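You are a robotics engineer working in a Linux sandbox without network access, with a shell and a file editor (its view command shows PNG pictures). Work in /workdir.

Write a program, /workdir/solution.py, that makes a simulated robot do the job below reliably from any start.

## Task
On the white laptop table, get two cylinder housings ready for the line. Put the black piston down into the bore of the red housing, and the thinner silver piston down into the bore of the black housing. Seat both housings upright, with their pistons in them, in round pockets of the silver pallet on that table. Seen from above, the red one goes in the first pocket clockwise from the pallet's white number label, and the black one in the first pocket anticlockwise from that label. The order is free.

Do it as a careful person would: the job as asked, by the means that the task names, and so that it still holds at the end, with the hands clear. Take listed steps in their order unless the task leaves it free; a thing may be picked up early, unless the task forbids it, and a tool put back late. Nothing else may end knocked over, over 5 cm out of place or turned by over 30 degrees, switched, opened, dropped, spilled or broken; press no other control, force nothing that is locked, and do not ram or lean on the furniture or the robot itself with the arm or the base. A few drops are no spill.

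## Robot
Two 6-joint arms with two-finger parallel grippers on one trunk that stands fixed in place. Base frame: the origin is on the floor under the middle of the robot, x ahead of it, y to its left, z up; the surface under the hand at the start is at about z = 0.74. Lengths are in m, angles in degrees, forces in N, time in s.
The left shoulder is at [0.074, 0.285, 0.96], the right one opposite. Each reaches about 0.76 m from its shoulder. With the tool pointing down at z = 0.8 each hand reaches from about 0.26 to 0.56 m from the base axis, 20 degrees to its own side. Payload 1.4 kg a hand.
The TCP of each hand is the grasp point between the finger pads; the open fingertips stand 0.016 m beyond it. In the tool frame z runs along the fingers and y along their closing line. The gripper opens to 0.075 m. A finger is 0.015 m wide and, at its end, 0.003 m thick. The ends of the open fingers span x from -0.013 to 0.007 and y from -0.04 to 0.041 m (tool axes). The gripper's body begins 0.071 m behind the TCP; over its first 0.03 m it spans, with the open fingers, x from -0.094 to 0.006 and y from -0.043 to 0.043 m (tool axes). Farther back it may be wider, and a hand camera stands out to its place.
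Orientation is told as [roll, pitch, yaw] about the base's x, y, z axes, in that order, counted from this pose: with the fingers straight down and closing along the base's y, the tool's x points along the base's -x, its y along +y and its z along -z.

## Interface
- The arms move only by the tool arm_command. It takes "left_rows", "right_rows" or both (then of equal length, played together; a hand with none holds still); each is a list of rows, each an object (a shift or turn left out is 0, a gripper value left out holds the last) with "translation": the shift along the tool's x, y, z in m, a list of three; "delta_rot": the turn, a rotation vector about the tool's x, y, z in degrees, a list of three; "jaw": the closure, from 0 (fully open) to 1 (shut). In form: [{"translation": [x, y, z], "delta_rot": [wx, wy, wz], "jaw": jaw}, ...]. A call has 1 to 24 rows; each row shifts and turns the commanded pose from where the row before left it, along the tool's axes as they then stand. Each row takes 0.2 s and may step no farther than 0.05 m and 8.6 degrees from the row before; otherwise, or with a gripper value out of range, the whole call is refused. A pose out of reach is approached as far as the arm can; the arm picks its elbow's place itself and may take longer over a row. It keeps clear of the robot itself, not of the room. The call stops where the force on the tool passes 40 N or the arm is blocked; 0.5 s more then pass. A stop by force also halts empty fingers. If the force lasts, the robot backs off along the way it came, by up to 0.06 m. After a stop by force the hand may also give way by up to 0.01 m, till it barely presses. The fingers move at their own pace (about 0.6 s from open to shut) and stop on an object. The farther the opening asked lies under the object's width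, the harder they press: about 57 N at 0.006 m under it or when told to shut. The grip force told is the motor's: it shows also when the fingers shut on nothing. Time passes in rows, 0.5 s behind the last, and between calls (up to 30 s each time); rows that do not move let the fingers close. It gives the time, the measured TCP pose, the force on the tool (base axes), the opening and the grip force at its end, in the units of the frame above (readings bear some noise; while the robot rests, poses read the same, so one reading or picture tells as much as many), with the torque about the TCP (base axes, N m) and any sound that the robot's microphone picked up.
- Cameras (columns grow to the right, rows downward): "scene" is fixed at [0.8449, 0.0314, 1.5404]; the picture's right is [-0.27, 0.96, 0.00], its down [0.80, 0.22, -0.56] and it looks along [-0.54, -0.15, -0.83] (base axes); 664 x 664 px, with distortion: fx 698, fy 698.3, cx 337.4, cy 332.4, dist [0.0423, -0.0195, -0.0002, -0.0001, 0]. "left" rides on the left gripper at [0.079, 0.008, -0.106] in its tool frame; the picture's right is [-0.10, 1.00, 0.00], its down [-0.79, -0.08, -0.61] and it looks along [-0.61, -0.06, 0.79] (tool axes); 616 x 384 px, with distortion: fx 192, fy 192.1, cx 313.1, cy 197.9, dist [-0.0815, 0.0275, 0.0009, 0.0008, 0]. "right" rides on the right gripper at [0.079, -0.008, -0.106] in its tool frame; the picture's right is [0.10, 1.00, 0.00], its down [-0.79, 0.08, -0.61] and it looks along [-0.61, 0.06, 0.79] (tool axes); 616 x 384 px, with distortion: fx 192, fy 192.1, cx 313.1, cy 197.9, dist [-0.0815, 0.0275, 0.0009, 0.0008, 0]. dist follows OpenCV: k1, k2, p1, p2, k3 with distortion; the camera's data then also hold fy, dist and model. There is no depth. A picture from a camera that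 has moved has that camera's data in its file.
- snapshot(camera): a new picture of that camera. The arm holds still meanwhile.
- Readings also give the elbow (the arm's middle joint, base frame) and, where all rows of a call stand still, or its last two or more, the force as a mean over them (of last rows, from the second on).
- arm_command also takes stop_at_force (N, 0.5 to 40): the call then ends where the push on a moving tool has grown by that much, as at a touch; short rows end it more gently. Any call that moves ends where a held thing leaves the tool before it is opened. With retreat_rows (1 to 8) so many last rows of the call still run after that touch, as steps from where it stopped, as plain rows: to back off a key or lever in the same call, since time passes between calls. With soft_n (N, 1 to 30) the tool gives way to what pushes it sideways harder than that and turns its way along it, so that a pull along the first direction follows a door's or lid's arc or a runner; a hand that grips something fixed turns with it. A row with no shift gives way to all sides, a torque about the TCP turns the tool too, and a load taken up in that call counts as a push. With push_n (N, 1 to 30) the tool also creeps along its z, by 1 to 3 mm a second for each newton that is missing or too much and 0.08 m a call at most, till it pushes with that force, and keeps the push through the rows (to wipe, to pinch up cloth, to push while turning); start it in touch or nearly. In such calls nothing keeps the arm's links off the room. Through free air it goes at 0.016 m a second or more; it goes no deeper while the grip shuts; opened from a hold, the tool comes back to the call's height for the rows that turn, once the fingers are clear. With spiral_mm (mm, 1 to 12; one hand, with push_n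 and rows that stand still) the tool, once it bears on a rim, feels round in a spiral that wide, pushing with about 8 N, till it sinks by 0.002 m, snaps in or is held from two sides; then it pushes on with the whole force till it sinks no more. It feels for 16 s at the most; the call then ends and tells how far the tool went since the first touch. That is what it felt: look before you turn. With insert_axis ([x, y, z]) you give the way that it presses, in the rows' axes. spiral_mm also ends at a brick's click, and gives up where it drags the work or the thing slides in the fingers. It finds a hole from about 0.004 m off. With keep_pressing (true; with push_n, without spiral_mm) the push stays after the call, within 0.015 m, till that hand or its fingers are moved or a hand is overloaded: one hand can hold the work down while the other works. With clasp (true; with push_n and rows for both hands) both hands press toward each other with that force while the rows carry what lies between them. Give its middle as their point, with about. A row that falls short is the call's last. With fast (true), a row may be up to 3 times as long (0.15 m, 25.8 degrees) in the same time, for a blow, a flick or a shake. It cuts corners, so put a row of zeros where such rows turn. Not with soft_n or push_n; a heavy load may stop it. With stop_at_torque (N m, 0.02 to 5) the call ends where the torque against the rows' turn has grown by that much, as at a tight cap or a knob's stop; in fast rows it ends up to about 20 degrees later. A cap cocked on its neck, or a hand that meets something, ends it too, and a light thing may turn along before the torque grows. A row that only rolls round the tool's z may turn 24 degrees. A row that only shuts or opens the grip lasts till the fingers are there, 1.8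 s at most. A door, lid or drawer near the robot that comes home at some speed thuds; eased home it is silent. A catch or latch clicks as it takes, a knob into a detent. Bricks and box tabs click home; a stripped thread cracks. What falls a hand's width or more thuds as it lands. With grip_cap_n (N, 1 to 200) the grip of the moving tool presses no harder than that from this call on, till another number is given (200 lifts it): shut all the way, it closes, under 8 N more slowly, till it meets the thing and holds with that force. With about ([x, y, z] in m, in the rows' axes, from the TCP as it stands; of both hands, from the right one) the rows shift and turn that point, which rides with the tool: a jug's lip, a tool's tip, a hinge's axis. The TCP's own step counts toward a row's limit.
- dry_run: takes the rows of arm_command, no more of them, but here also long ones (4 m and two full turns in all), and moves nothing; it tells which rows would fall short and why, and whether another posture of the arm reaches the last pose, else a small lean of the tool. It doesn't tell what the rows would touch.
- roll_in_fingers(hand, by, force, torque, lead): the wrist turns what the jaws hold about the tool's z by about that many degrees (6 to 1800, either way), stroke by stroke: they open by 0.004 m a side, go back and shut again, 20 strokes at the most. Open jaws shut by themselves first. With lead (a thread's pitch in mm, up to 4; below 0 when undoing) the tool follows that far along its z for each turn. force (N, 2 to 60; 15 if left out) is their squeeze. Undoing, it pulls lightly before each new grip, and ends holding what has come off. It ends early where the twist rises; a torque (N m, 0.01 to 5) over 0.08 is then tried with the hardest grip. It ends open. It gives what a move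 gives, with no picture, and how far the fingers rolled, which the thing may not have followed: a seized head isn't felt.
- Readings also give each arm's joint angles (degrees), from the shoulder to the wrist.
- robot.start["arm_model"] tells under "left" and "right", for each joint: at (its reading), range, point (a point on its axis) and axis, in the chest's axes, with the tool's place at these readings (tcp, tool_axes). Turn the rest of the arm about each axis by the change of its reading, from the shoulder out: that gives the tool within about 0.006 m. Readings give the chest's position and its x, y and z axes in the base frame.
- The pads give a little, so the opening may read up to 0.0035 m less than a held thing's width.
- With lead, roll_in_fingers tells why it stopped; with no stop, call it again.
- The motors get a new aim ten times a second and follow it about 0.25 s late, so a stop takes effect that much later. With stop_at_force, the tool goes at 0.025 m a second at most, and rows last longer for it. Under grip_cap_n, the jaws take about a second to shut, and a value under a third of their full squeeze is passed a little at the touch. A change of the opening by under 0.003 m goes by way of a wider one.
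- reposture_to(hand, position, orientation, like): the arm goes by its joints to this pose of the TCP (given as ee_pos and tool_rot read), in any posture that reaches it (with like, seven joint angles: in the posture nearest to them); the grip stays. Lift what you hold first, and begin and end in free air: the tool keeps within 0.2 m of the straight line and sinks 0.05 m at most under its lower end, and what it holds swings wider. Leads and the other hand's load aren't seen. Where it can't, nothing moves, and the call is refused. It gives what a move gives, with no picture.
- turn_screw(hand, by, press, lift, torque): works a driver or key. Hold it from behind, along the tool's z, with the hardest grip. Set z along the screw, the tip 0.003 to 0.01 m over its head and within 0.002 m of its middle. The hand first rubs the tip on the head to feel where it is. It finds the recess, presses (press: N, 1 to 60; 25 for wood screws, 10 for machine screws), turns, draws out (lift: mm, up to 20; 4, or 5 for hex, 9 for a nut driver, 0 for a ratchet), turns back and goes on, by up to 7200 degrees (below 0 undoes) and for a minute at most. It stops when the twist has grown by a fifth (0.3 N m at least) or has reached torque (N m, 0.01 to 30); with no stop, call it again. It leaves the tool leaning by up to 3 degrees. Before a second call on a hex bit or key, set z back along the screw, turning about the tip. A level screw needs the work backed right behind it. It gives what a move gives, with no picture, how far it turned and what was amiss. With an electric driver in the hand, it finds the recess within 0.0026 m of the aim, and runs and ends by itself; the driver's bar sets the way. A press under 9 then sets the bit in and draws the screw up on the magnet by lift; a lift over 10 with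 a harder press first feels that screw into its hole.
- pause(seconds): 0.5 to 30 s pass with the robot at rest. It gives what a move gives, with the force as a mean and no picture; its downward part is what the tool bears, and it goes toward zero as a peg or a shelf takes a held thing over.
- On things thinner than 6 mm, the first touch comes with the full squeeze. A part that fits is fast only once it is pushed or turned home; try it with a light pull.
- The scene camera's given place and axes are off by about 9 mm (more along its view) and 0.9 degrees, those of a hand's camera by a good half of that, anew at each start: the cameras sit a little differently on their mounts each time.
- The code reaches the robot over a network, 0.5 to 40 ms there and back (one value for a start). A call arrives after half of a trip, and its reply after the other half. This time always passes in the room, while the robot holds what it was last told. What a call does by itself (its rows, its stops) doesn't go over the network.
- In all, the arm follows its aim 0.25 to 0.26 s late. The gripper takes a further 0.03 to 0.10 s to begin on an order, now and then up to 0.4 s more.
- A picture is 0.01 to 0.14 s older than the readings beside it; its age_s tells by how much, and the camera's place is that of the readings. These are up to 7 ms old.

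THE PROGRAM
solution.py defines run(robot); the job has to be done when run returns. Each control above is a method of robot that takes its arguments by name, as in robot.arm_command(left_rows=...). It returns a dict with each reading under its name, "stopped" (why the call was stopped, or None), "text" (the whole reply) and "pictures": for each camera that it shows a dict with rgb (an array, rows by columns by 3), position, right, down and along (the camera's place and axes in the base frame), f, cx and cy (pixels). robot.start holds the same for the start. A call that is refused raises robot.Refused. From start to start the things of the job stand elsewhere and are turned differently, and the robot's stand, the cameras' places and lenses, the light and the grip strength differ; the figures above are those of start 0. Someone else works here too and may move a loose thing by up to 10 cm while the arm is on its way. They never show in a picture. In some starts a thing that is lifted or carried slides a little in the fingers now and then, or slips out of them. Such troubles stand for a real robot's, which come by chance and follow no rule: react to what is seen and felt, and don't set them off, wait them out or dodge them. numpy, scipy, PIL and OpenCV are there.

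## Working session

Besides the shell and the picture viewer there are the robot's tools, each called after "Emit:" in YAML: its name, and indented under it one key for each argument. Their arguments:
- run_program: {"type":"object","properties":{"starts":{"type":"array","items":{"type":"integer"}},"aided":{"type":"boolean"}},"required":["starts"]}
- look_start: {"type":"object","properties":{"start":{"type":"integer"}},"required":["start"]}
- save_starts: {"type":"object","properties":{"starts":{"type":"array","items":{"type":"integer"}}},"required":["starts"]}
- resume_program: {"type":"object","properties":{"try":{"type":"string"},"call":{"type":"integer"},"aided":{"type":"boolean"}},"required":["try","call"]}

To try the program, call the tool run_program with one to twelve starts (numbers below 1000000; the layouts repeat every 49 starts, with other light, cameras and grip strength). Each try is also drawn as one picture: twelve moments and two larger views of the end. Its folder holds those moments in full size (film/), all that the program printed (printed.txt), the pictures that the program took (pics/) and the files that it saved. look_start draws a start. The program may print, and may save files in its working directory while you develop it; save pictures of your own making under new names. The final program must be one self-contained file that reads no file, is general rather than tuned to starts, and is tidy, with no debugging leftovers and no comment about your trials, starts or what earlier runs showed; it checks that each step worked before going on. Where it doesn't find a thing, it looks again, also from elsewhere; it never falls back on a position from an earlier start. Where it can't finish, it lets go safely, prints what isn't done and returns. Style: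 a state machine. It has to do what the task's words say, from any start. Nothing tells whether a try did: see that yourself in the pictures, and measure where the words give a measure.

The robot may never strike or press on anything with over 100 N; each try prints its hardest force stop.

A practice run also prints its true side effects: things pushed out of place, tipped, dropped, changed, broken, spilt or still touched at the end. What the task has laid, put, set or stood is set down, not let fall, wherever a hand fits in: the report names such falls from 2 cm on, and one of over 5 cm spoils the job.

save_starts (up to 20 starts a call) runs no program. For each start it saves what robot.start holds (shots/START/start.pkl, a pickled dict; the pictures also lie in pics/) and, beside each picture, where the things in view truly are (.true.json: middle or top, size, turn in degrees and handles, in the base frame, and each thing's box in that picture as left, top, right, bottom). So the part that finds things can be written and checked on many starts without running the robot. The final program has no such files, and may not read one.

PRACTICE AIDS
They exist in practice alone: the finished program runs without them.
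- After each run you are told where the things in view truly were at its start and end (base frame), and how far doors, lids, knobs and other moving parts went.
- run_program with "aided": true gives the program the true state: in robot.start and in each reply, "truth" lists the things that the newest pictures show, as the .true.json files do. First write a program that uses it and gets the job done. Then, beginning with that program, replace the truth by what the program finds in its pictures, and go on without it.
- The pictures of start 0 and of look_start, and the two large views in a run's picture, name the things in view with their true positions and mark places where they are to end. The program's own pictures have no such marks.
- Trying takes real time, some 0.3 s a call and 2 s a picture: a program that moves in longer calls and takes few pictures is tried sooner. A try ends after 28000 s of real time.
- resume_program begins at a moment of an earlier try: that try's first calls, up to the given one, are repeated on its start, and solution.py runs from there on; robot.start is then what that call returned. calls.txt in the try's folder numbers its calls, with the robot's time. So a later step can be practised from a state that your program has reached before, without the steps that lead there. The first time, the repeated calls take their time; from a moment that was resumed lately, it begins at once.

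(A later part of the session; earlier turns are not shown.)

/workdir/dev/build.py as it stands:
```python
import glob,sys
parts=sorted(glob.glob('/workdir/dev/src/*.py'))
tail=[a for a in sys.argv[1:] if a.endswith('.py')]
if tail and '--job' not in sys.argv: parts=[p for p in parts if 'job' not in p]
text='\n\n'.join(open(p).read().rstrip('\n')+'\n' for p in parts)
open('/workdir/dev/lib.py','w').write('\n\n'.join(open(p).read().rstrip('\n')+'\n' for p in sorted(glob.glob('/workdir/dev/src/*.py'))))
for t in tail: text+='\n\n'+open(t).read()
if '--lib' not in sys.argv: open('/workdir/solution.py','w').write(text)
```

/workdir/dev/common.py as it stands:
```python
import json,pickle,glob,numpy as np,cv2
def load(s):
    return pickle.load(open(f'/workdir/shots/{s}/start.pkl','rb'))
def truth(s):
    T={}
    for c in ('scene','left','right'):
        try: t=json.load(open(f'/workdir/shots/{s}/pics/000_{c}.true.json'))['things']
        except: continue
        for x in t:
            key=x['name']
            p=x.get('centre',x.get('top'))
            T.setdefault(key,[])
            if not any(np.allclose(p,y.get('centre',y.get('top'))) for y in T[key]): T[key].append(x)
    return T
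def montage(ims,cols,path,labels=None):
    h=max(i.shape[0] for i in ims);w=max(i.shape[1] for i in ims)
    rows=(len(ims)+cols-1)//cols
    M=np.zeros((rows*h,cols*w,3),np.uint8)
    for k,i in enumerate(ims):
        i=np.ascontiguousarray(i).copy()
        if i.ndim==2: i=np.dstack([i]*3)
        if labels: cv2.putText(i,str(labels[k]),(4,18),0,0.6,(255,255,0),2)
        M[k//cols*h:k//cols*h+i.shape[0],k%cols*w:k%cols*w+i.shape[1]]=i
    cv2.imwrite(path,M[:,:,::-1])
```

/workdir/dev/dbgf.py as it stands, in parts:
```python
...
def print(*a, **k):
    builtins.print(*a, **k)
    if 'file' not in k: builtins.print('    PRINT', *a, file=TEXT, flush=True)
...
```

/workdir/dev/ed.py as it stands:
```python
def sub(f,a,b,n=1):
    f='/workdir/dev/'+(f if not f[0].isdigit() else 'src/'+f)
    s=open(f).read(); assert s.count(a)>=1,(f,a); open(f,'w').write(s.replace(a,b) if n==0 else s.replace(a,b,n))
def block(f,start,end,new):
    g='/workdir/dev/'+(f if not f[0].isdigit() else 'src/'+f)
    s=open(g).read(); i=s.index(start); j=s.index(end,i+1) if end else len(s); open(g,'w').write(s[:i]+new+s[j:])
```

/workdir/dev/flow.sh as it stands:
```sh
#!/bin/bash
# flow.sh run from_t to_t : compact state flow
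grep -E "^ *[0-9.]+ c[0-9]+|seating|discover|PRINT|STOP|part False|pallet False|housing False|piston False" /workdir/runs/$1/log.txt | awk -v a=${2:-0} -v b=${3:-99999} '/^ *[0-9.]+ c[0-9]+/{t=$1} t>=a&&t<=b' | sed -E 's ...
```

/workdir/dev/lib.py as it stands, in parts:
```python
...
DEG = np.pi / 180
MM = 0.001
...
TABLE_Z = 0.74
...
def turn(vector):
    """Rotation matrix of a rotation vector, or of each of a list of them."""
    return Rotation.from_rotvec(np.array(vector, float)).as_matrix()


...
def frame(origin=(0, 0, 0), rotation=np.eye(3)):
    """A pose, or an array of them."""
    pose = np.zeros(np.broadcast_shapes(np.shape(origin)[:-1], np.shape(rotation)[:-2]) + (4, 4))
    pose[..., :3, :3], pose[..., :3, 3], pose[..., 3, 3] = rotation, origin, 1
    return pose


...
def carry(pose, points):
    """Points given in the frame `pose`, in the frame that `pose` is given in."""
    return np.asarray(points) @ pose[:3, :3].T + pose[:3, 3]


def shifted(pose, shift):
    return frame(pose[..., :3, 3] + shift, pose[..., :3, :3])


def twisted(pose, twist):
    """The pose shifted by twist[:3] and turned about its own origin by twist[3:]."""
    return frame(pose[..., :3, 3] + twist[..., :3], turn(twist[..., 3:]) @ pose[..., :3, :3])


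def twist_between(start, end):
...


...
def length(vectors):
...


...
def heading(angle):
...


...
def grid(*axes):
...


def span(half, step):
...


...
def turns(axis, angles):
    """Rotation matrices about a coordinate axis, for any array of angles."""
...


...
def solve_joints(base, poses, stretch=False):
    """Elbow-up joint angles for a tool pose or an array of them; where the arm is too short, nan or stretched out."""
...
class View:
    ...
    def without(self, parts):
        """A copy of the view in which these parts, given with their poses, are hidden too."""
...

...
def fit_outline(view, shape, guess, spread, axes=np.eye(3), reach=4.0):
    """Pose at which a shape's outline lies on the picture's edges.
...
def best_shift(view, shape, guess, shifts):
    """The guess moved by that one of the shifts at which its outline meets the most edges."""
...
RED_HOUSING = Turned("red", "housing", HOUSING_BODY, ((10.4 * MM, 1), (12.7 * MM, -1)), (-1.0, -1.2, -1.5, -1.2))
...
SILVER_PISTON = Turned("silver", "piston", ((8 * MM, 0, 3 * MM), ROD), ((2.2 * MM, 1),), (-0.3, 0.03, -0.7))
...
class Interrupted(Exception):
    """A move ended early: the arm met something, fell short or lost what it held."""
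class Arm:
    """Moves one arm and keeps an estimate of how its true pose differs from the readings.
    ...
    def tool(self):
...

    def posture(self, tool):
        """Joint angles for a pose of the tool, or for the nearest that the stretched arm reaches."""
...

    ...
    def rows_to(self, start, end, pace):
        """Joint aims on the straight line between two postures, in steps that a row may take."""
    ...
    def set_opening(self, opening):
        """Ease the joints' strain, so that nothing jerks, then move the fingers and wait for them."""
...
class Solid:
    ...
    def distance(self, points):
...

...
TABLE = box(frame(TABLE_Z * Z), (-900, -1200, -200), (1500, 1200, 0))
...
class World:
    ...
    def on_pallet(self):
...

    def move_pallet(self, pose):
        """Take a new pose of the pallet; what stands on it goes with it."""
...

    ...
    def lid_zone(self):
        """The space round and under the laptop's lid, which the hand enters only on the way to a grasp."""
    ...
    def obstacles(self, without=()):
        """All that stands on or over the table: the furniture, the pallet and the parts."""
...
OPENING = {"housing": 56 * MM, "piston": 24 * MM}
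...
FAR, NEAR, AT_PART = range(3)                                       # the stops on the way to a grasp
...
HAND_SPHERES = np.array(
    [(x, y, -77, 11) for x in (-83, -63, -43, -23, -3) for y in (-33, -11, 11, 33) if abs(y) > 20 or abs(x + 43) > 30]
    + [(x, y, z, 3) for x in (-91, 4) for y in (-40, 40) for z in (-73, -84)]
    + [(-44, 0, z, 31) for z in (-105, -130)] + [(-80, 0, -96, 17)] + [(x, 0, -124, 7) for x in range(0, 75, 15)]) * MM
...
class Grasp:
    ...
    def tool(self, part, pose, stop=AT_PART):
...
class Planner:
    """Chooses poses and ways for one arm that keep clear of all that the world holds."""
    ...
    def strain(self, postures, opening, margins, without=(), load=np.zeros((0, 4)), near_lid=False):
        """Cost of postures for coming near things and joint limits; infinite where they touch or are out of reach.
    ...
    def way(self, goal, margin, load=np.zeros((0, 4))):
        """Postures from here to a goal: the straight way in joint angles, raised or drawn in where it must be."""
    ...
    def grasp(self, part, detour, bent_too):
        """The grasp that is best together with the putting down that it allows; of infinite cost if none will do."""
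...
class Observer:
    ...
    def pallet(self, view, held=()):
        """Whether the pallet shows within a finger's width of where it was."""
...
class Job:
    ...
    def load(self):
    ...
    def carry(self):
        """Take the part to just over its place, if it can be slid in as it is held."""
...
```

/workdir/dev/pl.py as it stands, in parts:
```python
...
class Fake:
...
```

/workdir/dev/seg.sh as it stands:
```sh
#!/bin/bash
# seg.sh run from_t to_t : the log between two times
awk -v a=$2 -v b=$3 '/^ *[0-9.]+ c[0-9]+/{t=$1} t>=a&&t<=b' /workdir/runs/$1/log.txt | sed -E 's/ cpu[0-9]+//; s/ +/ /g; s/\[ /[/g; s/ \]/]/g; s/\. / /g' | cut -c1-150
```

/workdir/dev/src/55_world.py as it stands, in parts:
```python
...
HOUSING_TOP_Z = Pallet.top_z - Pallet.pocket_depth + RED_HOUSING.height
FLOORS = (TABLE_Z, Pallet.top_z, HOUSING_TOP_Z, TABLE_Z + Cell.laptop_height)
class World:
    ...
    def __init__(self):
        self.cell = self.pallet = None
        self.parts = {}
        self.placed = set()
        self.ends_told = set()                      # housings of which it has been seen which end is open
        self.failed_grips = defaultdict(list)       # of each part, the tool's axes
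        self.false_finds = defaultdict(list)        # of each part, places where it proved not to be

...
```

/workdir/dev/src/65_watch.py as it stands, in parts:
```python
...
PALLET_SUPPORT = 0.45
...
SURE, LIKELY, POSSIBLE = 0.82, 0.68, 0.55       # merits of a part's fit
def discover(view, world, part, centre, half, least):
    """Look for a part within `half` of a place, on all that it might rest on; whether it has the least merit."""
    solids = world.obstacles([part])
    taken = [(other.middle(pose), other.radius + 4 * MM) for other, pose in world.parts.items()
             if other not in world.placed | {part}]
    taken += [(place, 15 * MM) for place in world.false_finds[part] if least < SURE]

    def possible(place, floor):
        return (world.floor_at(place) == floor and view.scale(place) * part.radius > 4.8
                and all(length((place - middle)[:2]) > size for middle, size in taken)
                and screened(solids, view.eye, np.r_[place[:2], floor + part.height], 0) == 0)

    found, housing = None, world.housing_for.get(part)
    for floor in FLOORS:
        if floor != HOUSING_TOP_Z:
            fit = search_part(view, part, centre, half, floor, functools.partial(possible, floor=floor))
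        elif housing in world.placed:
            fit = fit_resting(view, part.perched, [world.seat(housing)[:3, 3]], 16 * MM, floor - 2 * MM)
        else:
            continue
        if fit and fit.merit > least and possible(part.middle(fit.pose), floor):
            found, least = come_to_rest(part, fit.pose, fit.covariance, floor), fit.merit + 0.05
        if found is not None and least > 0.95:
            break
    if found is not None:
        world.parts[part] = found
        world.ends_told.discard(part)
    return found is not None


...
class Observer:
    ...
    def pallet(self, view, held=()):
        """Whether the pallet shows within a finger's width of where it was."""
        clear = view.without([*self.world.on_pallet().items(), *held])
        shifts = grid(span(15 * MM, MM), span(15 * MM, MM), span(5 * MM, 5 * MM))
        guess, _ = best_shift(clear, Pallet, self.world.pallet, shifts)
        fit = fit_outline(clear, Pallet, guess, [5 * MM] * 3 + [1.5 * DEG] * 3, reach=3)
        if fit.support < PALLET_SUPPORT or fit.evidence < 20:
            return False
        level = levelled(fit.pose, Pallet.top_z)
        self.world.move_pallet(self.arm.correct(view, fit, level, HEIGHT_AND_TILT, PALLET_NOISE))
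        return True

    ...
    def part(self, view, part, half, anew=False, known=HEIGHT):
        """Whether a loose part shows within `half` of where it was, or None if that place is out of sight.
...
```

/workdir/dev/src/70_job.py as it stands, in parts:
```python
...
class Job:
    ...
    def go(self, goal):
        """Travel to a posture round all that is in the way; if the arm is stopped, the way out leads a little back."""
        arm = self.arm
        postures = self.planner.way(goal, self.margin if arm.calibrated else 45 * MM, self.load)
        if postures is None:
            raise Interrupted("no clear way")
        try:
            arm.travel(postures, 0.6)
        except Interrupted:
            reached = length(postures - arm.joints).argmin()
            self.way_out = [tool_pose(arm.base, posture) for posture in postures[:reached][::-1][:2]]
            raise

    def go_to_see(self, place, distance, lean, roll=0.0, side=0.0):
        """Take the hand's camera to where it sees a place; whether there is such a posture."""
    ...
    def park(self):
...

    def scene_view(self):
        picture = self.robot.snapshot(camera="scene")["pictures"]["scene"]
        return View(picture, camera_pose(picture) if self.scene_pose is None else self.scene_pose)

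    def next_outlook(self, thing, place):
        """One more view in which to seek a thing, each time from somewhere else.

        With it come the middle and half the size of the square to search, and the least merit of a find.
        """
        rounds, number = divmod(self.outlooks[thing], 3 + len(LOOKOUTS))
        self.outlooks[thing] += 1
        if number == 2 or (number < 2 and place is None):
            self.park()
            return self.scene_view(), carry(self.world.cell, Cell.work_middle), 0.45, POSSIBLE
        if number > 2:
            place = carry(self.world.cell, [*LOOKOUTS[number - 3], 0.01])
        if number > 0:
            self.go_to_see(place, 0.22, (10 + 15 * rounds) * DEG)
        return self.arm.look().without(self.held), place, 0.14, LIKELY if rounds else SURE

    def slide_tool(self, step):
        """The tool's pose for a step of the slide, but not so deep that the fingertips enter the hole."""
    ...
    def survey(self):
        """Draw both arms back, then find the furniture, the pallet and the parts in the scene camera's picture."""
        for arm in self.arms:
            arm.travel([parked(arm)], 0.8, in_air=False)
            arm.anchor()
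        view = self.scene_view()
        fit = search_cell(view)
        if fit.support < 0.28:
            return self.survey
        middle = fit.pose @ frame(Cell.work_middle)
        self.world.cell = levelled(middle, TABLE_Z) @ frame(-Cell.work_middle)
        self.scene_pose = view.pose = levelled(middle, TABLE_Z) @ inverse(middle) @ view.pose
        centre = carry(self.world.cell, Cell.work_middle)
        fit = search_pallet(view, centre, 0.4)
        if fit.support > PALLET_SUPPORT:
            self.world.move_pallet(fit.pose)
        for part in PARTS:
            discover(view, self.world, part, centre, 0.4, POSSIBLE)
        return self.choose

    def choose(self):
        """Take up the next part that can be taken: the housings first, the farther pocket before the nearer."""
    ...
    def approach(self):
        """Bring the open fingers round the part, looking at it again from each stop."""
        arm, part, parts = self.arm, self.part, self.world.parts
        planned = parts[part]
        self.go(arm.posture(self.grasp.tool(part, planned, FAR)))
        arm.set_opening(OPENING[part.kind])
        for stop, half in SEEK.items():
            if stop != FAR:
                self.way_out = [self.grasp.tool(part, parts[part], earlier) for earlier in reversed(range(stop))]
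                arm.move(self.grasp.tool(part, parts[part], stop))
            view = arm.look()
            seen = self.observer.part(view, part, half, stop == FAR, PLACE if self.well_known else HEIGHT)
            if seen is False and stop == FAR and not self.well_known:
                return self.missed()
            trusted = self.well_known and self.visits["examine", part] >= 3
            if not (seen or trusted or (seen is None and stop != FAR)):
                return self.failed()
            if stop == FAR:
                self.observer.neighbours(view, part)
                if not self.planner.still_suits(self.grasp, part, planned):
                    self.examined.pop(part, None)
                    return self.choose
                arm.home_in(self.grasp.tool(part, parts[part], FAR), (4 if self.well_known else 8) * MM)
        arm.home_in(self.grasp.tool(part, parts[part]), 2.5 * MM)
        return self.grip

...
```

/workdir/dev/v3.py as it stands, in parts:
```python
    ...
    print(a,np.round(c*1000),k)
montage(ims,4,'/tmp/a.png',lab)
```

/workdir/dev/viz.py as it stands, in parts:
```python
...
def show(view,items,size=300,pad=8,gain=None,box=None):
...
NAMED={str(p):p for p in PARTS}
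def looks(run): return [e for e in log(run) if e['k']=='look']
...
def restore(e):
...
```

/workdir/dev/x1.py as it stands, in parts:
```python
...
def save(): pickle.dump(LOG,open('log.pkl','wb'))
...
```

```bash
cd /workdir/dev; cat > n1.py <<'EOF'
from viz import *
from pl import Fake
L=looks('027_start155');e=L[17]
A0,W,v=restore(e)
A=Arm(Fake(8),'right');vars(A).update(vars(A0));A.calibrated=True
W.placed|={RED_HOUSING}
P=Planner(A,W);part=SILVER_PISTON
g=P.grasp(part,6,False);print(g.cost)
T=g.tool(part,W.parts[part],FAR);goal=A.posture(T);print(goal/DEG,A.joints/DEG)
for w in (.056,.024):
  for m in (.02,.012,.035):
    A.width=w
    line=np.array([A.joints,*A.rows_to(A.joints,goal,.55),goal])
    print(w,m,P.way(goal,m) is not None,P.strain(line,w,(m,m+.01))[-7:], P.strain(solve_joints(A.base,shifted(T,np.outer([.01,.02,.032,.046,.062,.08],Z))),w,(m,m+.01)))
for s in [TABLE,*W.obstacles(),W.lid_zone()]:
    print(round(float((s.distance(carry(T,HAND_SPHERES[:,:3]))-HAND_SPHERES[:,3]).min())*1e3),end=' ')
EOF
python n1.py
```

```text
5.168598049067029
[-4.19 60.98 51.55 67.69 38.05 63.8 ] [36.62 37.27 86.36 35.23  0.31  1.09]
0.056 0.02 False [  0.03   0.07   0.13   0.21   1.26 234.5  234.5 ] [234.63 234.6  169.06  62.98  64.54  67.37]
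0.056 0.012 False [  0.03   0.07   0.13   0.21   0.53 381.19 381.19] [381.33 381.33 272.26  94.66  96.21  99.35]
0.056 0.035 False [  0.03   0.07   0.13   0.64   3.97 142.84 142.84] [142.91 141.79 103.26  43.06  44.61  47.45]
0.024 0.02 True [0.03 0.07 0.13 0.21 0.56 2.55 2.55] [2.3  1.99 2.03 2.79 3.96 7.12]
0.024 0.012 True [0.03 0.07 0.13 0.21 0.32 1.54 1.54] [1.64 1.5  1.42 2.11 3.57 6.73]
0.024 0.035 True [0.03 0.07 0.13 0.37 1.28 6.44 6.44] [6.25 4.48 4.1  4.37 5.04 8.19]
122 129 22 186 327 394 322 519 388 679 188 191 215 244 277 310 240 108 281 129 352 247 9 
```

```bash
cd /workdir/dev; grep -n -E "silver piston" ../runs/027_start152/log.txt | sed -E 's/ +/ /g' | cut -c1-150 | head -40; grep -A14 "approach silver piston l" ../runs/027_start152/log.txt | sed -E 's/ +/ /g' | cut -c1-150 | head -30
```

```text
12: search silver piston floor 0.781 merit 0.53 sup 0.34 [ 391.3 -168.1 780.5] 2
13: discover silver piston False False False
124: 126.8 c72 search silver piston r w56.2 q[ 47. 12. 130. 9. -9. -11.] cpu45
126: search silver piston floor 0.781 merit 0.54 sup 0.35 [ 390.9 -167.8 780.1] 1
127: discover silver piston True [ 349.8 -125.9 811.5] 103
128: 136.0 c75 choose silver piston r w56.2 q[-29. -25. 95. 70. 0. 0.] cpu55
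129: 167.0 c76 calibrate silver piston l w74.9 q[ 30. -26. 95. 70. -0. -0.] cpu80
140: 185.0 c85 choose silver piston l w74.9 q[-50. 49. 58. 62. -0. -16.] cpu83
141: 185.0 c85 examine silver piston l w74.9 q[-50. 49. 58. 62. -0. -16.] cpu110
150: 217.8 c87 choose silver piston l w74.9 q[-47. 46. 66. 54. 32. 65.] cpu114
151: 217.8 c87 approach silver piston l w74.9 q[-47. 46. 66. 54. 32. 65.] cpu125
156: fit silver piston x1 merit 0.18 sup 0.36 seen 0.37 ev 4 z 813.5 tilt 113.9
157: fit silver piston x1 merit 0.18 sup 0.33 seen 0.71 ev 8 z 781.7 tilt 0.3
158: fit silver piston x48 merit 0.71 sup 0.25 seen 0.53 ev 2 z 788.7 tilt 97.2
160: 243.6 c92 examine silver piston l w23.9 q[-36. 36. 109. 4. 43. -95.] cpu126
164: fit silver piston x1 merit 0.27 sup 0.32 seen 0.39 ev 4 z 813.8 tilt 107.9
165: fit silver piston x1 merit 0.05 sup 0.32 seen 0.17 ev 2 z 780.7 tilt 0.1
166: fit silver piston x48 merit 0.48 sup 0.42 seen 0.43 ev 6 z 790.8 tilt 108.2
168: 254.0 c95 search silver piston l w23.9 q[-44. 41. 75. 48. 38. 67.] cpu129
170: discover silver piston False False False
171: 260.2 c97 search silver piston l w23.9 q[-55. 39. 67. 54. -1. 2.] cpu135
173: discover silver piston False False False
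174: 275.7 c100 search silver piston l w23.9 q[ 30. -26. 95. 70. -0. -0.] cpu146
176: discover silver piston False False False
177: 299.4 c104 search silver piston l w23.9 q[-53. 56. 59. 19. -0. 1.] cpu154
179: search silver piston floor 0.740 merit 0.50 sup 0.26 [ 475.6 -365.3 751.6] 100
180: discover silver piston False False False
181: 309.1 c106 search silver piston l w23.9 q[-51. 63. 37. 32. 18. 18.] cpu160
183: discover silver piston False False False
184: 318.2 c108 search silver piston l w23.9 q[-46. 55. 52. 29. -15. -14.] cpu165
186: search silver piston floor 0.740 merit 0.51 sup 0.49 [ 452.7 -197.2 747.7] 95
187: discover silver piston False False False
188: 326.7 c110 search silver piston l w23.9 q[-54. 51. 59. 55. -1. 1.] cpu175
190: discover silver piston False False False
191: 338.2 c112 search silver piston l w23.9 q[-34. 50. 65. 41. -0. 1.] cpu182
193: discover silver piston False False False
194: 338.2 c113 search silver piston l w23.9 q[-34. 50. 65. 41. -0. 1.] cpu185
196: discover silver piston False False False
197: 353.6 c115 search silver piston l w23.9 q[-64. 39. 67. 58. 26. 58.] cpu192
199: discover silver piston False False False
 217.8 c87 approach silver piston l w74.9 q[-47. 46. 66. 54. 32. 65.] cpu125
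 grasp cost 3.0 lean 60 skew 8 far [-22.5 13. 54.1] at [ 348. -114. 813.3] tilt 108
 look 23 left
 correct sup 0.71 ev 82 dev [2. 0. 0.1] offs [ 0.1 -0.3 0.6 -0.1 -0.1 -2.2 -2. 5.3]
 pallet True moved [-0.2 -1.8 0.4]
 fit silver piston x1 merit 0.18 sup 0.36 seen 0.37 ev 4 z 813.5 tilt 113.9
 fit silver piston x1 merit 0.18 sup 0.33 seen 0.71 ev 8 z 781.7 tilt 0.3
 fit silver piston x48 merit 0.71 sup 0.25 seen 0.53 ev 2 z 788.7 tilt 97.2
 part None moved [ 0.2 -1.8 0. ] tilt 108
 243.6 c92 examine silver piston l w23.9 q[-36. 36. 109. 4. 43. -95.] cpu126
 look 24 left
 correct sup 0.66 ev 125 dev [ 1.5 -0.6 0.1] offs [ 0.4 -0.2 0.7 -0.4 0.4 -1.8 -3.7 3.8]
 pallet True moved [-1.2 -0.6 -0.8]
 fit silver piston x1 merit 0.27 sup 0.32 seen 0.39 ev 4 z 813.8 tilt 107.9
 fit silver piston x1 merit 0.05 sup 0.32 seen 0.17 ev 2 z 780.7 tilt 0.1
```

View /workdir/runs/027_start152/film.png

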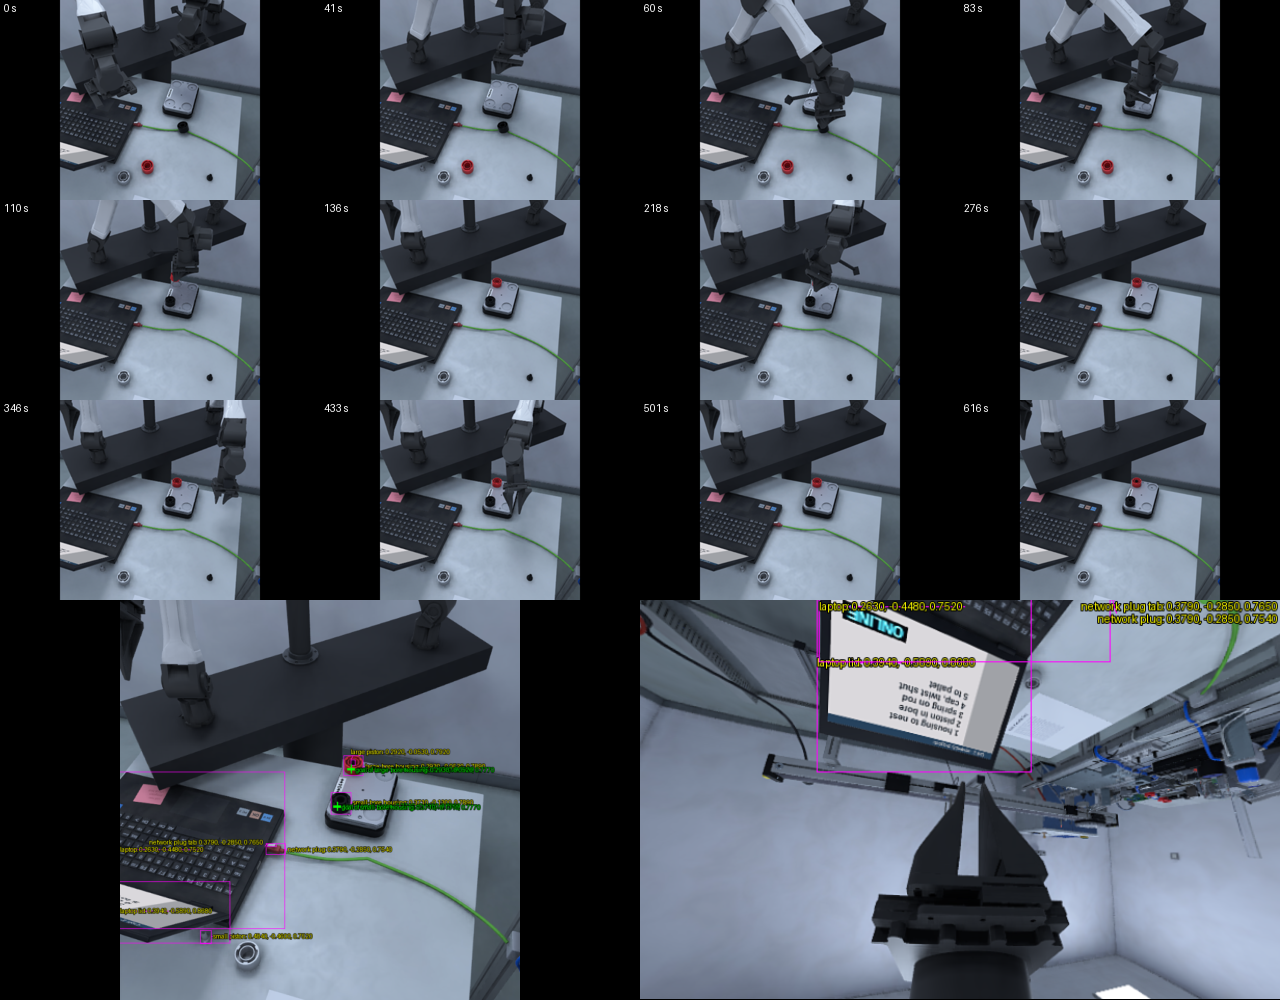

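```bash
cd /workdir/dev; cat > /tmp/e.py <<'EOF'
from ed import *
sub('70_job.py','''        self.go(arm.posture(self.grasp.tool(part, planned, FAR)))
        arm.set_opening(OPENING[part.kind])
''','''        arm.set_opening(OPENING[part.kind])
        self.go(arm.posture(self.grasp.tool(part, planned, FAR)))
''')
sub('70_job.py','''        if postures is None:
            raise Interrupted("no clear way")
''','''        if postures is None:
            arm.stopped_at.append(goal)
            raise Interrupted("no clear way")
''')
sub('70_job.py','''    def scene_view(self):
''','''    def change_to(self, arm):
        if arm is not self.arm:
            self.park()
            self.arm = arm

    def scene_view(self):
''')
sub('70_job.py','''                self.park()
                self.arm, self.grasp = other, grasp
''','''                self.change_to(other)
                self.grasp = grasp
''')
sub('70_job.py','''        if number > 0:
            self.go_to_see(place, 0.22, (10 + 15 * rounds) * DEG)
''','''        if number > 0:
            usable = [arm for arm in self.arms if arm is self.arm or (arm.calibrated and self.hold is None)]
            self.change_to(min(usable, key=lambda arm: length(place - arm.base) + 0.1 * (arm is not self.arm)))
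            self.go_to_see(place, 0.22, (10 + 15 * rounds) * DEG)
''')
sub('70_job.py','''        self.examined.pop(part, None)
        arm.set_opening(0)
''','''        self.examined.pop(part, None)
        self.world.handled.add(part)
        arm.set_opening(0)
''')
sub('55_world.py','''        self.placed = set()
''','''        self.handled, self.placed = set(), set()
''')
sub('65_watch.py','''    for floor in FLOORS:
        if floor != HOUSING_TOP_Z:
''','''    for floor in FLOORS:
        if floor != TABLE_Z and part not in world.handled:
            least = max(least, SURE)
        if floor != HOUSING_TOP_Z:
''')
EOF
PYTHONPATH=.:$PYTHONPATH python /tmp/e.py; python build.py; python lint.py | tail -1; python build.py dbg.py --job; for s in 150 154 156; do ./flow.sh 027_start$s | cut -c1-1500; done
```

```text
lines 2210 long 0
0 survey None r|disc True [653.7 -230.2 740. ] 0|disc True [557.2 -284.6 740. ] 0|disc True [529.1 -359.2 740. ] 0|disc True [732.7 -134.2 740. ] 0|disc True [570.2 -338.2 740. ] 0|7 choose None r|7 calibrate rh r|53 choose rh r|53 approach rh r|67 grip rh r|70 lift rh r|73 carry rh r|73 put_aside rh r|82 choose rh r|82 approach rh r|93 grip rh r|96 lift rh r|99 carry rh r|103 align rh r|107 land rh r|109 slide rh r|119 inspect rh r|seating 0.71 TRUE [0. 0. 12.] t0|121 choose rh r|121 approach bh r|136 grip bh r|140 lift bh r|142 carry bh r|148 align bh r|152 land bh r|154 slide bh r|164 inspect bh r|seating 0.73 TRUE [1. 1. 12.] t0|166 choose bh r|166 approach bp r|181 grip bp r|184 lift bp r|186 carry bp r|191 align bp r|194 land bp r|196 slide bp r|204 inspect bp r|seating 0.78 TRUE [-1. -1. 12.] t0|206 choose bp r|206 approach sp r|222 grip sp r|225 lift sp r|228 carry sp r|235 align sp r|241 land sp r|242 slide sp r|250 inspect sp r|seating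 0.51 TRUE [0. -1. 12.] t0|251 choose sp r|251 inspect bp r|seating 0.79 TRUE [-1. -1. 12.] t0|255 choose bp r|255 finish None r|PRINT Done: both hs are in their pockets, each with its p.|
0 survey None r|disc True [714.9 -176.8 740. ] 0|disc True [578. -251.1 740. ] 0|disc True [559.5 -335.8 740. ] 0|disc True [652.1 -150.2 740. ] 0|disc True [518.6 -270.3 740. ] 0|7 choose None r|7 calibrate bh r|55 choose bh r|55 approach bh r|77 grip bh r|80 lift bh r|83 carry bh r|88 align bh r|94 land bh r|95 slide bh r|102 inspect bh r|seating 0.84 TRUE [0. 1. 12.] t0|104 choose bh r|104 approach rh r|118 grip rh r|121 lift rh r|124 carry rh r|128 align rh r|pallet False |133 find_pallet rh r|135 carry rh r|137 align rh r|pallet False |141 find_pallet rh r|150 carry rh r|160 align rh r|171 land rh r|173 slide rh r|180 inspect rh r|pallet False |183 find_pallet rh r|187 find_pallet rh r|194 find_pallet rh r|202 find_pallet rh r|206 choose rh r|206 approach sp r|229 grip sp r|232 lift sp r|234 carry sp r|239 align sp r|243 land sp r|245 slide sp r|253 inspect sp r|seating 0.62 TRUE [-1. -1. 12.] t0|254 choose sp r|254 approach bp r|268 grip bp r|271 lift bp r|273 carry bp r|277 align bp r|286 land bp r|287 slide bp r|293 align bp r|303 land bp r|305 slide bp r|313 inspect bp r|seating 0.82 TRUE [-1. 0. 12.] t0|314 choose bp r|314 inspect sp r|seating 0.84 TRUE [-1. -1. 12.] t0|318 choose sp r|318 finish None r|PRINT Done: both hs are in their pockets, each with its p.|
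0 survey None r|disc True [593.7 -301.2 740. ] 0|disc True [360.6 -67.9 740. ] 0|disc True [522.6 -383.4 740. ] 0|disc True [614.8 -212.8 740. ] 0|disc True [515.7 -254.6 740. ] 0|8 choose None r|8 calibrate rh r|49 choose rh r|49 approach rh r|59 choose rh r|59 approach rh r|66 choose rh r|66 approach rh r|77 grip rh r|80 lift rh r|83 carry rh r|88 align rh r|96 land rh r|97 slide rh r|104 inspect rh r|seating 0.53 TRUE [1. 0. 12.] t0|106 choose rh r|106 approach bh r|123 grip bh r|126 lift bh r|128 carry bh r|132 align bh r|134 land bh r|136 slide bh r|144 inspect bh r|seating 0.16 TRUE [0. 1. 12.] t0|seating 0.11 TRUE [0. 1. 12.] t0|149 choose bh r|149 approach bp r|166 grip bp r|169 lift bp r|172 carry bp r|178 align bp r|186 land bp r|188 slide bp r|196 inspect bp r|seating 0.69 TRUE [0. -1. 12.] t0|198 choose bp r|198 approach sp r|216 grip sp r|219 lift sp r|221 carry sp r|228 align sp r|235 land sp r|237 slide sp r|245 inspect sp r|seating -0.07 TRUE [-1. -1. 12.] t0|seating 0.72 TRUE [-1. -1. 12.] t0|257 choose sp r|257 inspect bp r|seating 0.66 TRUE [0. -1. 12.] t0|263 choose bp r|263 finish None r|PRINT Done: both hs are in their pockets, each with its p.|
```

```bash
cd /workdir/dev; ./seg.sh 027_start154 127 207 | cut -c1-160 | head -90
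```

```text
 128.8 c58 align red housing r w39.0 q[36 36 101 1 -1 -2.]
 look 15 right
 hold [12.9 0.4 18.4] lean 50.2 change [-0.1 0.3 0.1] -0.7 est [-6.6 -4.7 41.2] t8 TRUE [-10 -6 40.] t8
 correct sup 0.51 ev 108 dev [-1 0.2 0.4] offs [-0.8 0.9 -0.8 0.6 0.2 2.6 4.7 8.1]
 pallet True moved [1.5 0.6 -0.4]
 look 16 right
 hold [12.8 0.1 18.6] lean 50.1 change [-0.1 -0.3 0.2] -0.1 est [-4.3 -3.3 26.5] t8 TRUE [-6 -5 28.] t7
 pallet False moved [0 0 0.]
 133.3 c63 find_pallet red housing r w39.0 q[37 36 99 1 -0 -3.]
 look 17 right
 search_pallet 0.62 [470.1 76.9 780.7] -6
 135.4 c65 carry red housing r w39.0 q[44 42 69 42 0 -2.]
 137.6 c66 align red housing r w39.0 q[37 36 99 3 -0 -2.]
 look 18 right
 hold [12.5 0.4 18.7] lean 50.1 change [-0.3 0.3 0.1] -0.0 est [-5.5 -1.9 42.9] t8 TRUE [-8 -4 44.] t8
 correct sup 0.53 ev 121 dev [0.5 0.2 0.1] offs [-0.8 0.9 -0.8 0.5 0.3 2.6 4.6 8.2]
 pallet True moved [0.1 0.3 -0.2]
 look 19 right
 hold [12.7 0.2 18.8] lean 50.2 change [0.2 -0.3 0.1] 0.1 est [-4.1 -2.4 26.5] t8 TRUE [-6 -4 28.] t8
 pallet False moved [0 0 0.]
 141.4 c70 find_pallet red housing r w39.0 q[36 36 99 2 -0 -3.]
 look 20 scene
 search_pallet 0.66 [469.2 77.5 780.9] -6
 150.1 c73 carry red housing r w39.0 q[-30 -26 96 69 0 0.]
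 160.2 c75 align red housing r w39.0 q[36 36 99 2 -0 -3.]
 look 21 right
 hold [12.5 -0.1 19.1] lean 50.2 change [-0.2 -0.2 0.3] 0.0 est [-2.2 -3.5 46.] t8 TRUE [-5 -6 47.] t8
 correct sup 0.57 ev 141 dev [0.3 0 -0.1] offs [-0.8 0.9 -0.8 0.5 0.3 2.6 4.5 8.3]
 pallet True moved [0.4 0.8 -0.2]
 look 22 right
 hold [12.5 0.1 19.] lean 50.3 change [0 0.2 -0.] 0.1 est [-3.1 -2.8 25.7] t8 TRUE [-6 -6 26.] t8
 correct sup 0.46 ev 77 dev [-0.8 -0 0.2] offs [-0.8 1 -0.9 0.6 0.2 2.6 4.5 8.1]
 pallet True moved [-0.7 0.1 -0.]
 before nudge [-5.8 -0.9 12.5]
 finger height 6.7
 171.9 c83 land red housing r w38.9 q[37 38 100 -1 -0 -3.]
 slide cost 1.7 tilt 8 off [-4.9 0.1 13.3] droop [-0.1 -0.2 -0.3 0.1 -0.1 -0.2]
 pressed to [-6.9 0.4 2.1] [-2.0, -2.4, 1.7]
 173.7 c84 slide red housing r w38.9 q[37 39 101 -4 -0 -3.]
 pressed to [5.7 -0.7 0.6] [-8.4, -7.1, 2.6]
 pressed to [8.8 -0.3 -0.5] [4.5, 3.1, -1.9]
 180.8 c89 inspect red housing r w56.4 q[37 35 106 -15 -0 -3.]
 look 23 right
 pallet False moved [0 0 0.]
 183.4 c91 find_pallet red housing r w56.4 q[37 52 60 42 -0 -2.]
 look 24 right
 search_pallet 0.06 [471.8 -76 788.4] -87
 187.6 c93 find_pallet red housing r w56.4 q[14 43 72 54 -0 -2.]
 look 25 right
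 search_pallet 0.10 [395.2 -351.5 794.] 48
 194.8 c96 find_pallet red housing r w56.4 q[-0 43 65 70 24 84.]
 short by 10 [0.1 0.8 0.4 -0.2 -0.4 -0.1]
 look 26 right
 search_pallet 0.11 [660.8 -21.9 793.8] -29
 202.0 c99 find_pallet red housing r w56.4 q[19 55 57 32 0 -2.]
 look 27 right
 search_pallet 0.57 [473.1 81.5 779.7] -4
 206.6 c101 choose red housing r w56.4 q[42 32 92 47 -0 -1.]
 206.6 c101 approach silver piston r w56.4 q[42 32 92 47 -0 -1.]
 grasp cost 2.2 lean 35 skew 0 far [0 0 60.] at [520.5 -273.6 740.] tilt 0
 look 28 right
 fit silver piston x1 merit 1.08 sup 0.56 seen 1.00 ev 33 z 737.1 tilt 1.7
 fit silver piston x1 merit 1.08 sup 0.56 seen 1.00 ev 33 z 737.1 tilt 1.7
 fit silver piston x48 merit 1.08 sup 0.55 seen 1.00 ev 32 z 738.4 tilt 2.2
 correct sup 0.56 ev 33 dev [3.1] offs [-0.9 0.7 -1.1 0.5 0.4 2.3 3.8 8.7]
 part True moved [-1.5 -0.2 0.] tilt 0
 fit silver housing x1 merit 1.06 sup 0.55 seen 1.00 ev 48 z 738.4 tilt 1.2
 look 29 right
 fit silver piston x1 merit 1.12 sup 0.60 seen 1.00 ev 37 z 737.7 tilt 1.5
 correct sup 0.60 ev 37 dev [2.5] offs [-0.9 0.3 -0.8 0.2 0.4 2.4 4.7 8.9]
 part True moved [2.6 0.2 0.] tilt 0
 look 30 right
 fit silver piston x1 merit 0.95 sup 0.46 seen 1.00 ev 25 z 739.8 tilt 1.1
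 correct sup 0.46 ev 25 dev [0.4] offs [-0.9 0.2 -0.7 0.2 0.4 2.4 4.9 9.]
 part True moved [0.4 0.6 0.] tilt 0
```

```bash
cd /workdir/dev; python build.py --lib; cat > n2.py <<'EOF'
from viz import *
import sys
L=looks(sys.argv[1]);ims=[]
for n in map(int,sys.argv[2:]):
    e=L[n];A,W,v=restore(e);held=[] if e['hold'] is None else [(NAMED[e['part']],e['tool']@e['hold'])]
    clear=v.without([*W.on_pallet().items(),*held])
    guess,sc=best_shift(clear,Pallet,W.pallet,grid(span(15*MM,MM),span(15*MM,MM),span(5*MM,5*MM)))
    fit=fit_outline(clear,Pallet,guess,[5*MM]*3+[1.5*DEG]*3,reach=3)
    print(n,round(float(sc),1),(guess[:3,3]-W.pallet[:3,3])/MM,f'sup {fit.support:.2f} ev {fit.evidence:.0f} seen {fit.seen:.2f}',twist_between(W.pallet,fit.pose)*np.r_[[1e3]*3,[57.3]*3])
    ims.append(show(clear,[(Pallet,fit.pose)],size=420))
from PIL import Image
Image.fromarray(np.hstack(ims)).save('/tmp/a.png')
EOF
python n2.py 027_start154 16 19 23; grep -n "class Pallet" -A32 src/30_shapes.py
```

```text
16 102.5 [-1. -1.  0.] sup 0.44 ev 73 seen 0.69 [-1.1  -0.7  -0.19 -0.09  0.09  0.  ]
19 106.3 [ 0. -1.  0.] sup 0.44 ev 73 seen 0.69 [-0.47 -1.58 -0.11 -0.18  0.   -0.15]
23 58.4 [1. 0. 0.] sup 0.42 ev 65 seen 0.67 [ 0.97  1.13 -0.39 -0.84 -0.72  0.9 ]
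229:class Pallet(Shape):
230-    """The pallet's top face; its x axis points at the number label."""
231-    top_z = 0.781
232-    half_size = np.array([62, 88.5]) * MM
233-    pocket = np.array([34, 55.5]) * MM
234-    pocket_depth = 4 * MM
235-    edges = np.vstack(
236-        [ring(20.6 * MM, 0.25 * MM, 48, 1, (sx * 34 * MM, sy * 55.5 * MM)) for sx in (-1, 1) for sy in (-1, 1)]
237-        + [ring(4.1 * MM, 0, 12, 1, (sx * 11 * MM, sy * 72.5 * MM)) for sx in (-1, 1) for sy in (-1, 1)]
238-        + [ring(2.6 * MM, 0, 12, 1),
239-           polygon(np.array([[41, -23.2], [56.6, -23.2], [56.6, 27.2], [41, 27.2]]) * MM, 2 * MM, -1),
240-           polygon(np.array([[57.2, -71.3], [57.2, 71.3], [46.2, 82.3], [-46.2, 82.3], [-57.2, 71.3],
241-                             [-57.2, -71.3], [-46.2, -82.3], [46.2, -82.3]]) * MM, 4 * MM, 0)])
242-
243-    @classmethod
244-    def outline(cls, eye):
245-        return cls.edges
246-
247-
248-@dataclass
249-class Fingers(Shape):
250-    """The two fingers at a given opening, in the tool frame."""
251-    width: float
252-    faint = 8.0
253-    # One finger, with y counted outward from its pad: three corners of its back, three of its pad.
254-    corners = np.array([[6.8, 2.95, 15.4], [6.9, 7.65, -11.8], [7.2, 18.1, -37.3],
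255-                        [-2.6, 0, 17.1], [-16.8, 0, 1.6], [-32.6, 0, -22.6]]) * MM
256-
257-    def placed(self, points, side):
258-        return (points + 0.5 * self.width * Y) * [1, side, 1]
259-
260-    def outline(self, eye):
261-        edges = []
```

View /tmp/a.png

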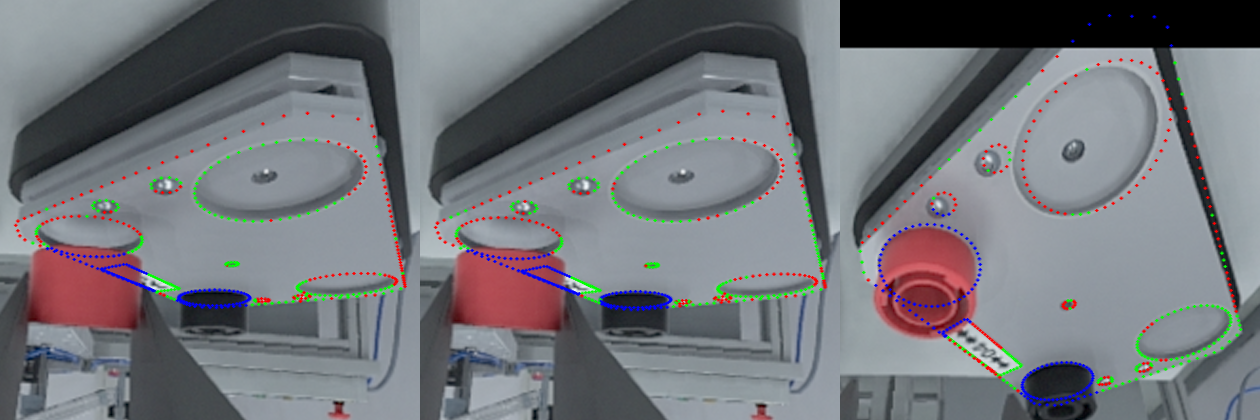

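```bash
cd /workdir/dev; cat > n3.py <<'EOF'
from viz import *
import sys,glob,os,time
rng=np.random.default_rng(0)
def old(clear,P):
    guess,sc=best_shift(clear,Pallet,P,grid(span(15*MM,MM),span(15*MM,MM),span(5*MM,5*MM)))
    return fit_outline(clear,Pallet,guess,[5*MM]*3+[1.5*DEG]*3,reach=3)
def new(clear,P):
    sh=grid(span(15*MM,MM),span(15*MM,MM),span(5*MM,5*MM))
    st=[best_shift(clear,Pallet,P@frame(rotation=turn(y*Z)),sh)[0] for y in span(3*DEG,3*DEG)]
    return max((fit_outline(clear,Pallet,g,[5*MM]*3+[1.5*DEG]*3,reach=3) for g in st),key=lambda f:f.evidence)
rows=[]
runs=sorted(glob.glob('/workdir/runs/027_*')+glob.glob('/workdir/runs/023_*'))[int(sys.argv[1])::2]
for r in runs:
    L=[e for e in looks(os.path.basename(r)) if e['state'] in('align','inspect')]
    for e in [L[i] for i in rng.choice(len(L),5,replace=False)]:
        A,W,v=restore(e);held=[] if e['hold'] is None else [(NAMED[e['part']],e['tool']@e['hold'])]
        clear=v.without([*W.on_pallet().items(),*held]);t0=time.time();ref=new(clear,W.pallet);dt=time.time()-t0
        for kind,(d,a) in enumerate(((.009,4),(.035,8))):
            ang=rng.uniform(0,6.28);P=twisted(ref.pose,np.r_[d*heading(ang),0,0,rng.uniform(-a,a)*DEG])
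            row=[kind,ref.support,ref.evidence,dt]
            for f in (old,new):
                fit=f(clear,P);tw=twist_between(ref.pose,fit.pose);row+=[length(tw[:3])/MM+length(tw[3:])/DEG,fit.support,fit.evidence]
            rows.append(row)
np.save(f'/tmp/n3_{sys.argv[1]}.npy',rows)
EOF
(OMP_NUM_THREADS=1 python n3.py 0 & OMP_NUM_THREADS=1 python n3.py 1; wait); python - <<'EOF'
import numpy as np
np.set_printoptions(precision=2,suppress=True,linewidth=200)
R=np.vstack([np.load(f'/tmp/n3_{i}.npy') for i in (0,1)])
print('ref sup',np.percentile(R[:,1],[0,2,5,10,25,50]),'ev',np.percentile(R[:,2],[0,5,50]),'dt',R[:,3].mean())
for k in (0,1):
    S=R[R[:,0]==k]
    for n,c in (('old',4),('new',7)):
        bad=S[:,c]>2.5
        print(k,n,len(S),'bad',bad.sum(),'sup of bad',np.sort(S[bad,c+1])[::-1][:12])
EOF
```

```text
ref sup [0.44 0.56 0.57 0.58 0.6  0.64] ev [ 49.35  74.65 109.88] dt 1.2664644201596578
0 old 120 bad 2 sup of bad [0.42 0.28]
0 new 120 bad 0 sup of bad []
1 old 120 bad 120 sup of bad [0.38 0.36 0.36 0.35 0.32 0.3  0.27 0.26 0.25 0.25 0.24 0.24]
1 new 120 bad 120 sup of bad [0.38 0.36 0.36 0.36 0.32 0.32 0.3  0.3  0.29 0.28 0.26 0.26]
```

```bash
cd /workdir/dev; cat > /tmp/e.py <<'EOF'
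from ed import *
sub('65_watch.py','''        guess, _ = best_shift(clear, Pallet, self.world.pallet, shifts)
        fit = fit_outline(clear, Pallet, guess, [5 * MM] * 3 + [1.5 * DEG] * 3, reach=3)
        if fit.support < PALLET_SUPPORT or fit.evidence < 20:
''','''        turned = self.world.pallet @ frame(rotation=turns(Z, span(3 * DEG, 3 * DEG)))
        guesses = [best_shift(clear, Pallet, guess, shifts)[0] for guess in turned]
        fit = max((fit_outline(clear, Pallet, guess, [5 * MM] * 3 + [1.5 * DEG] * 3, reach=3) for guess in guesses),
                  key=lambda fit: fit.evidence)
        if fit.support < 0.9 * PALLET_SUPPORT or fit.evidence < 20:
''')
sub('70_job.py','''        self.world.move_pallet(fit.pose)
        return self.choose if self.hold is None else self.carry
''','''        self.world.move_pallet(fit.pose)
        self.outlooks[Pallet] = 0
        if self.hold is None:
            return self.choose
        return self.carry if self.visits["find_pallet", self.part] % 3 else self.put_aside
''')
EOF
PYTHONPATH=.:$PYTHONPATH python /tmp/e.py; python build.py; python lint.py | tail -1; python build.py dbg.py --job
```

```text
lines 2215 long 0
```

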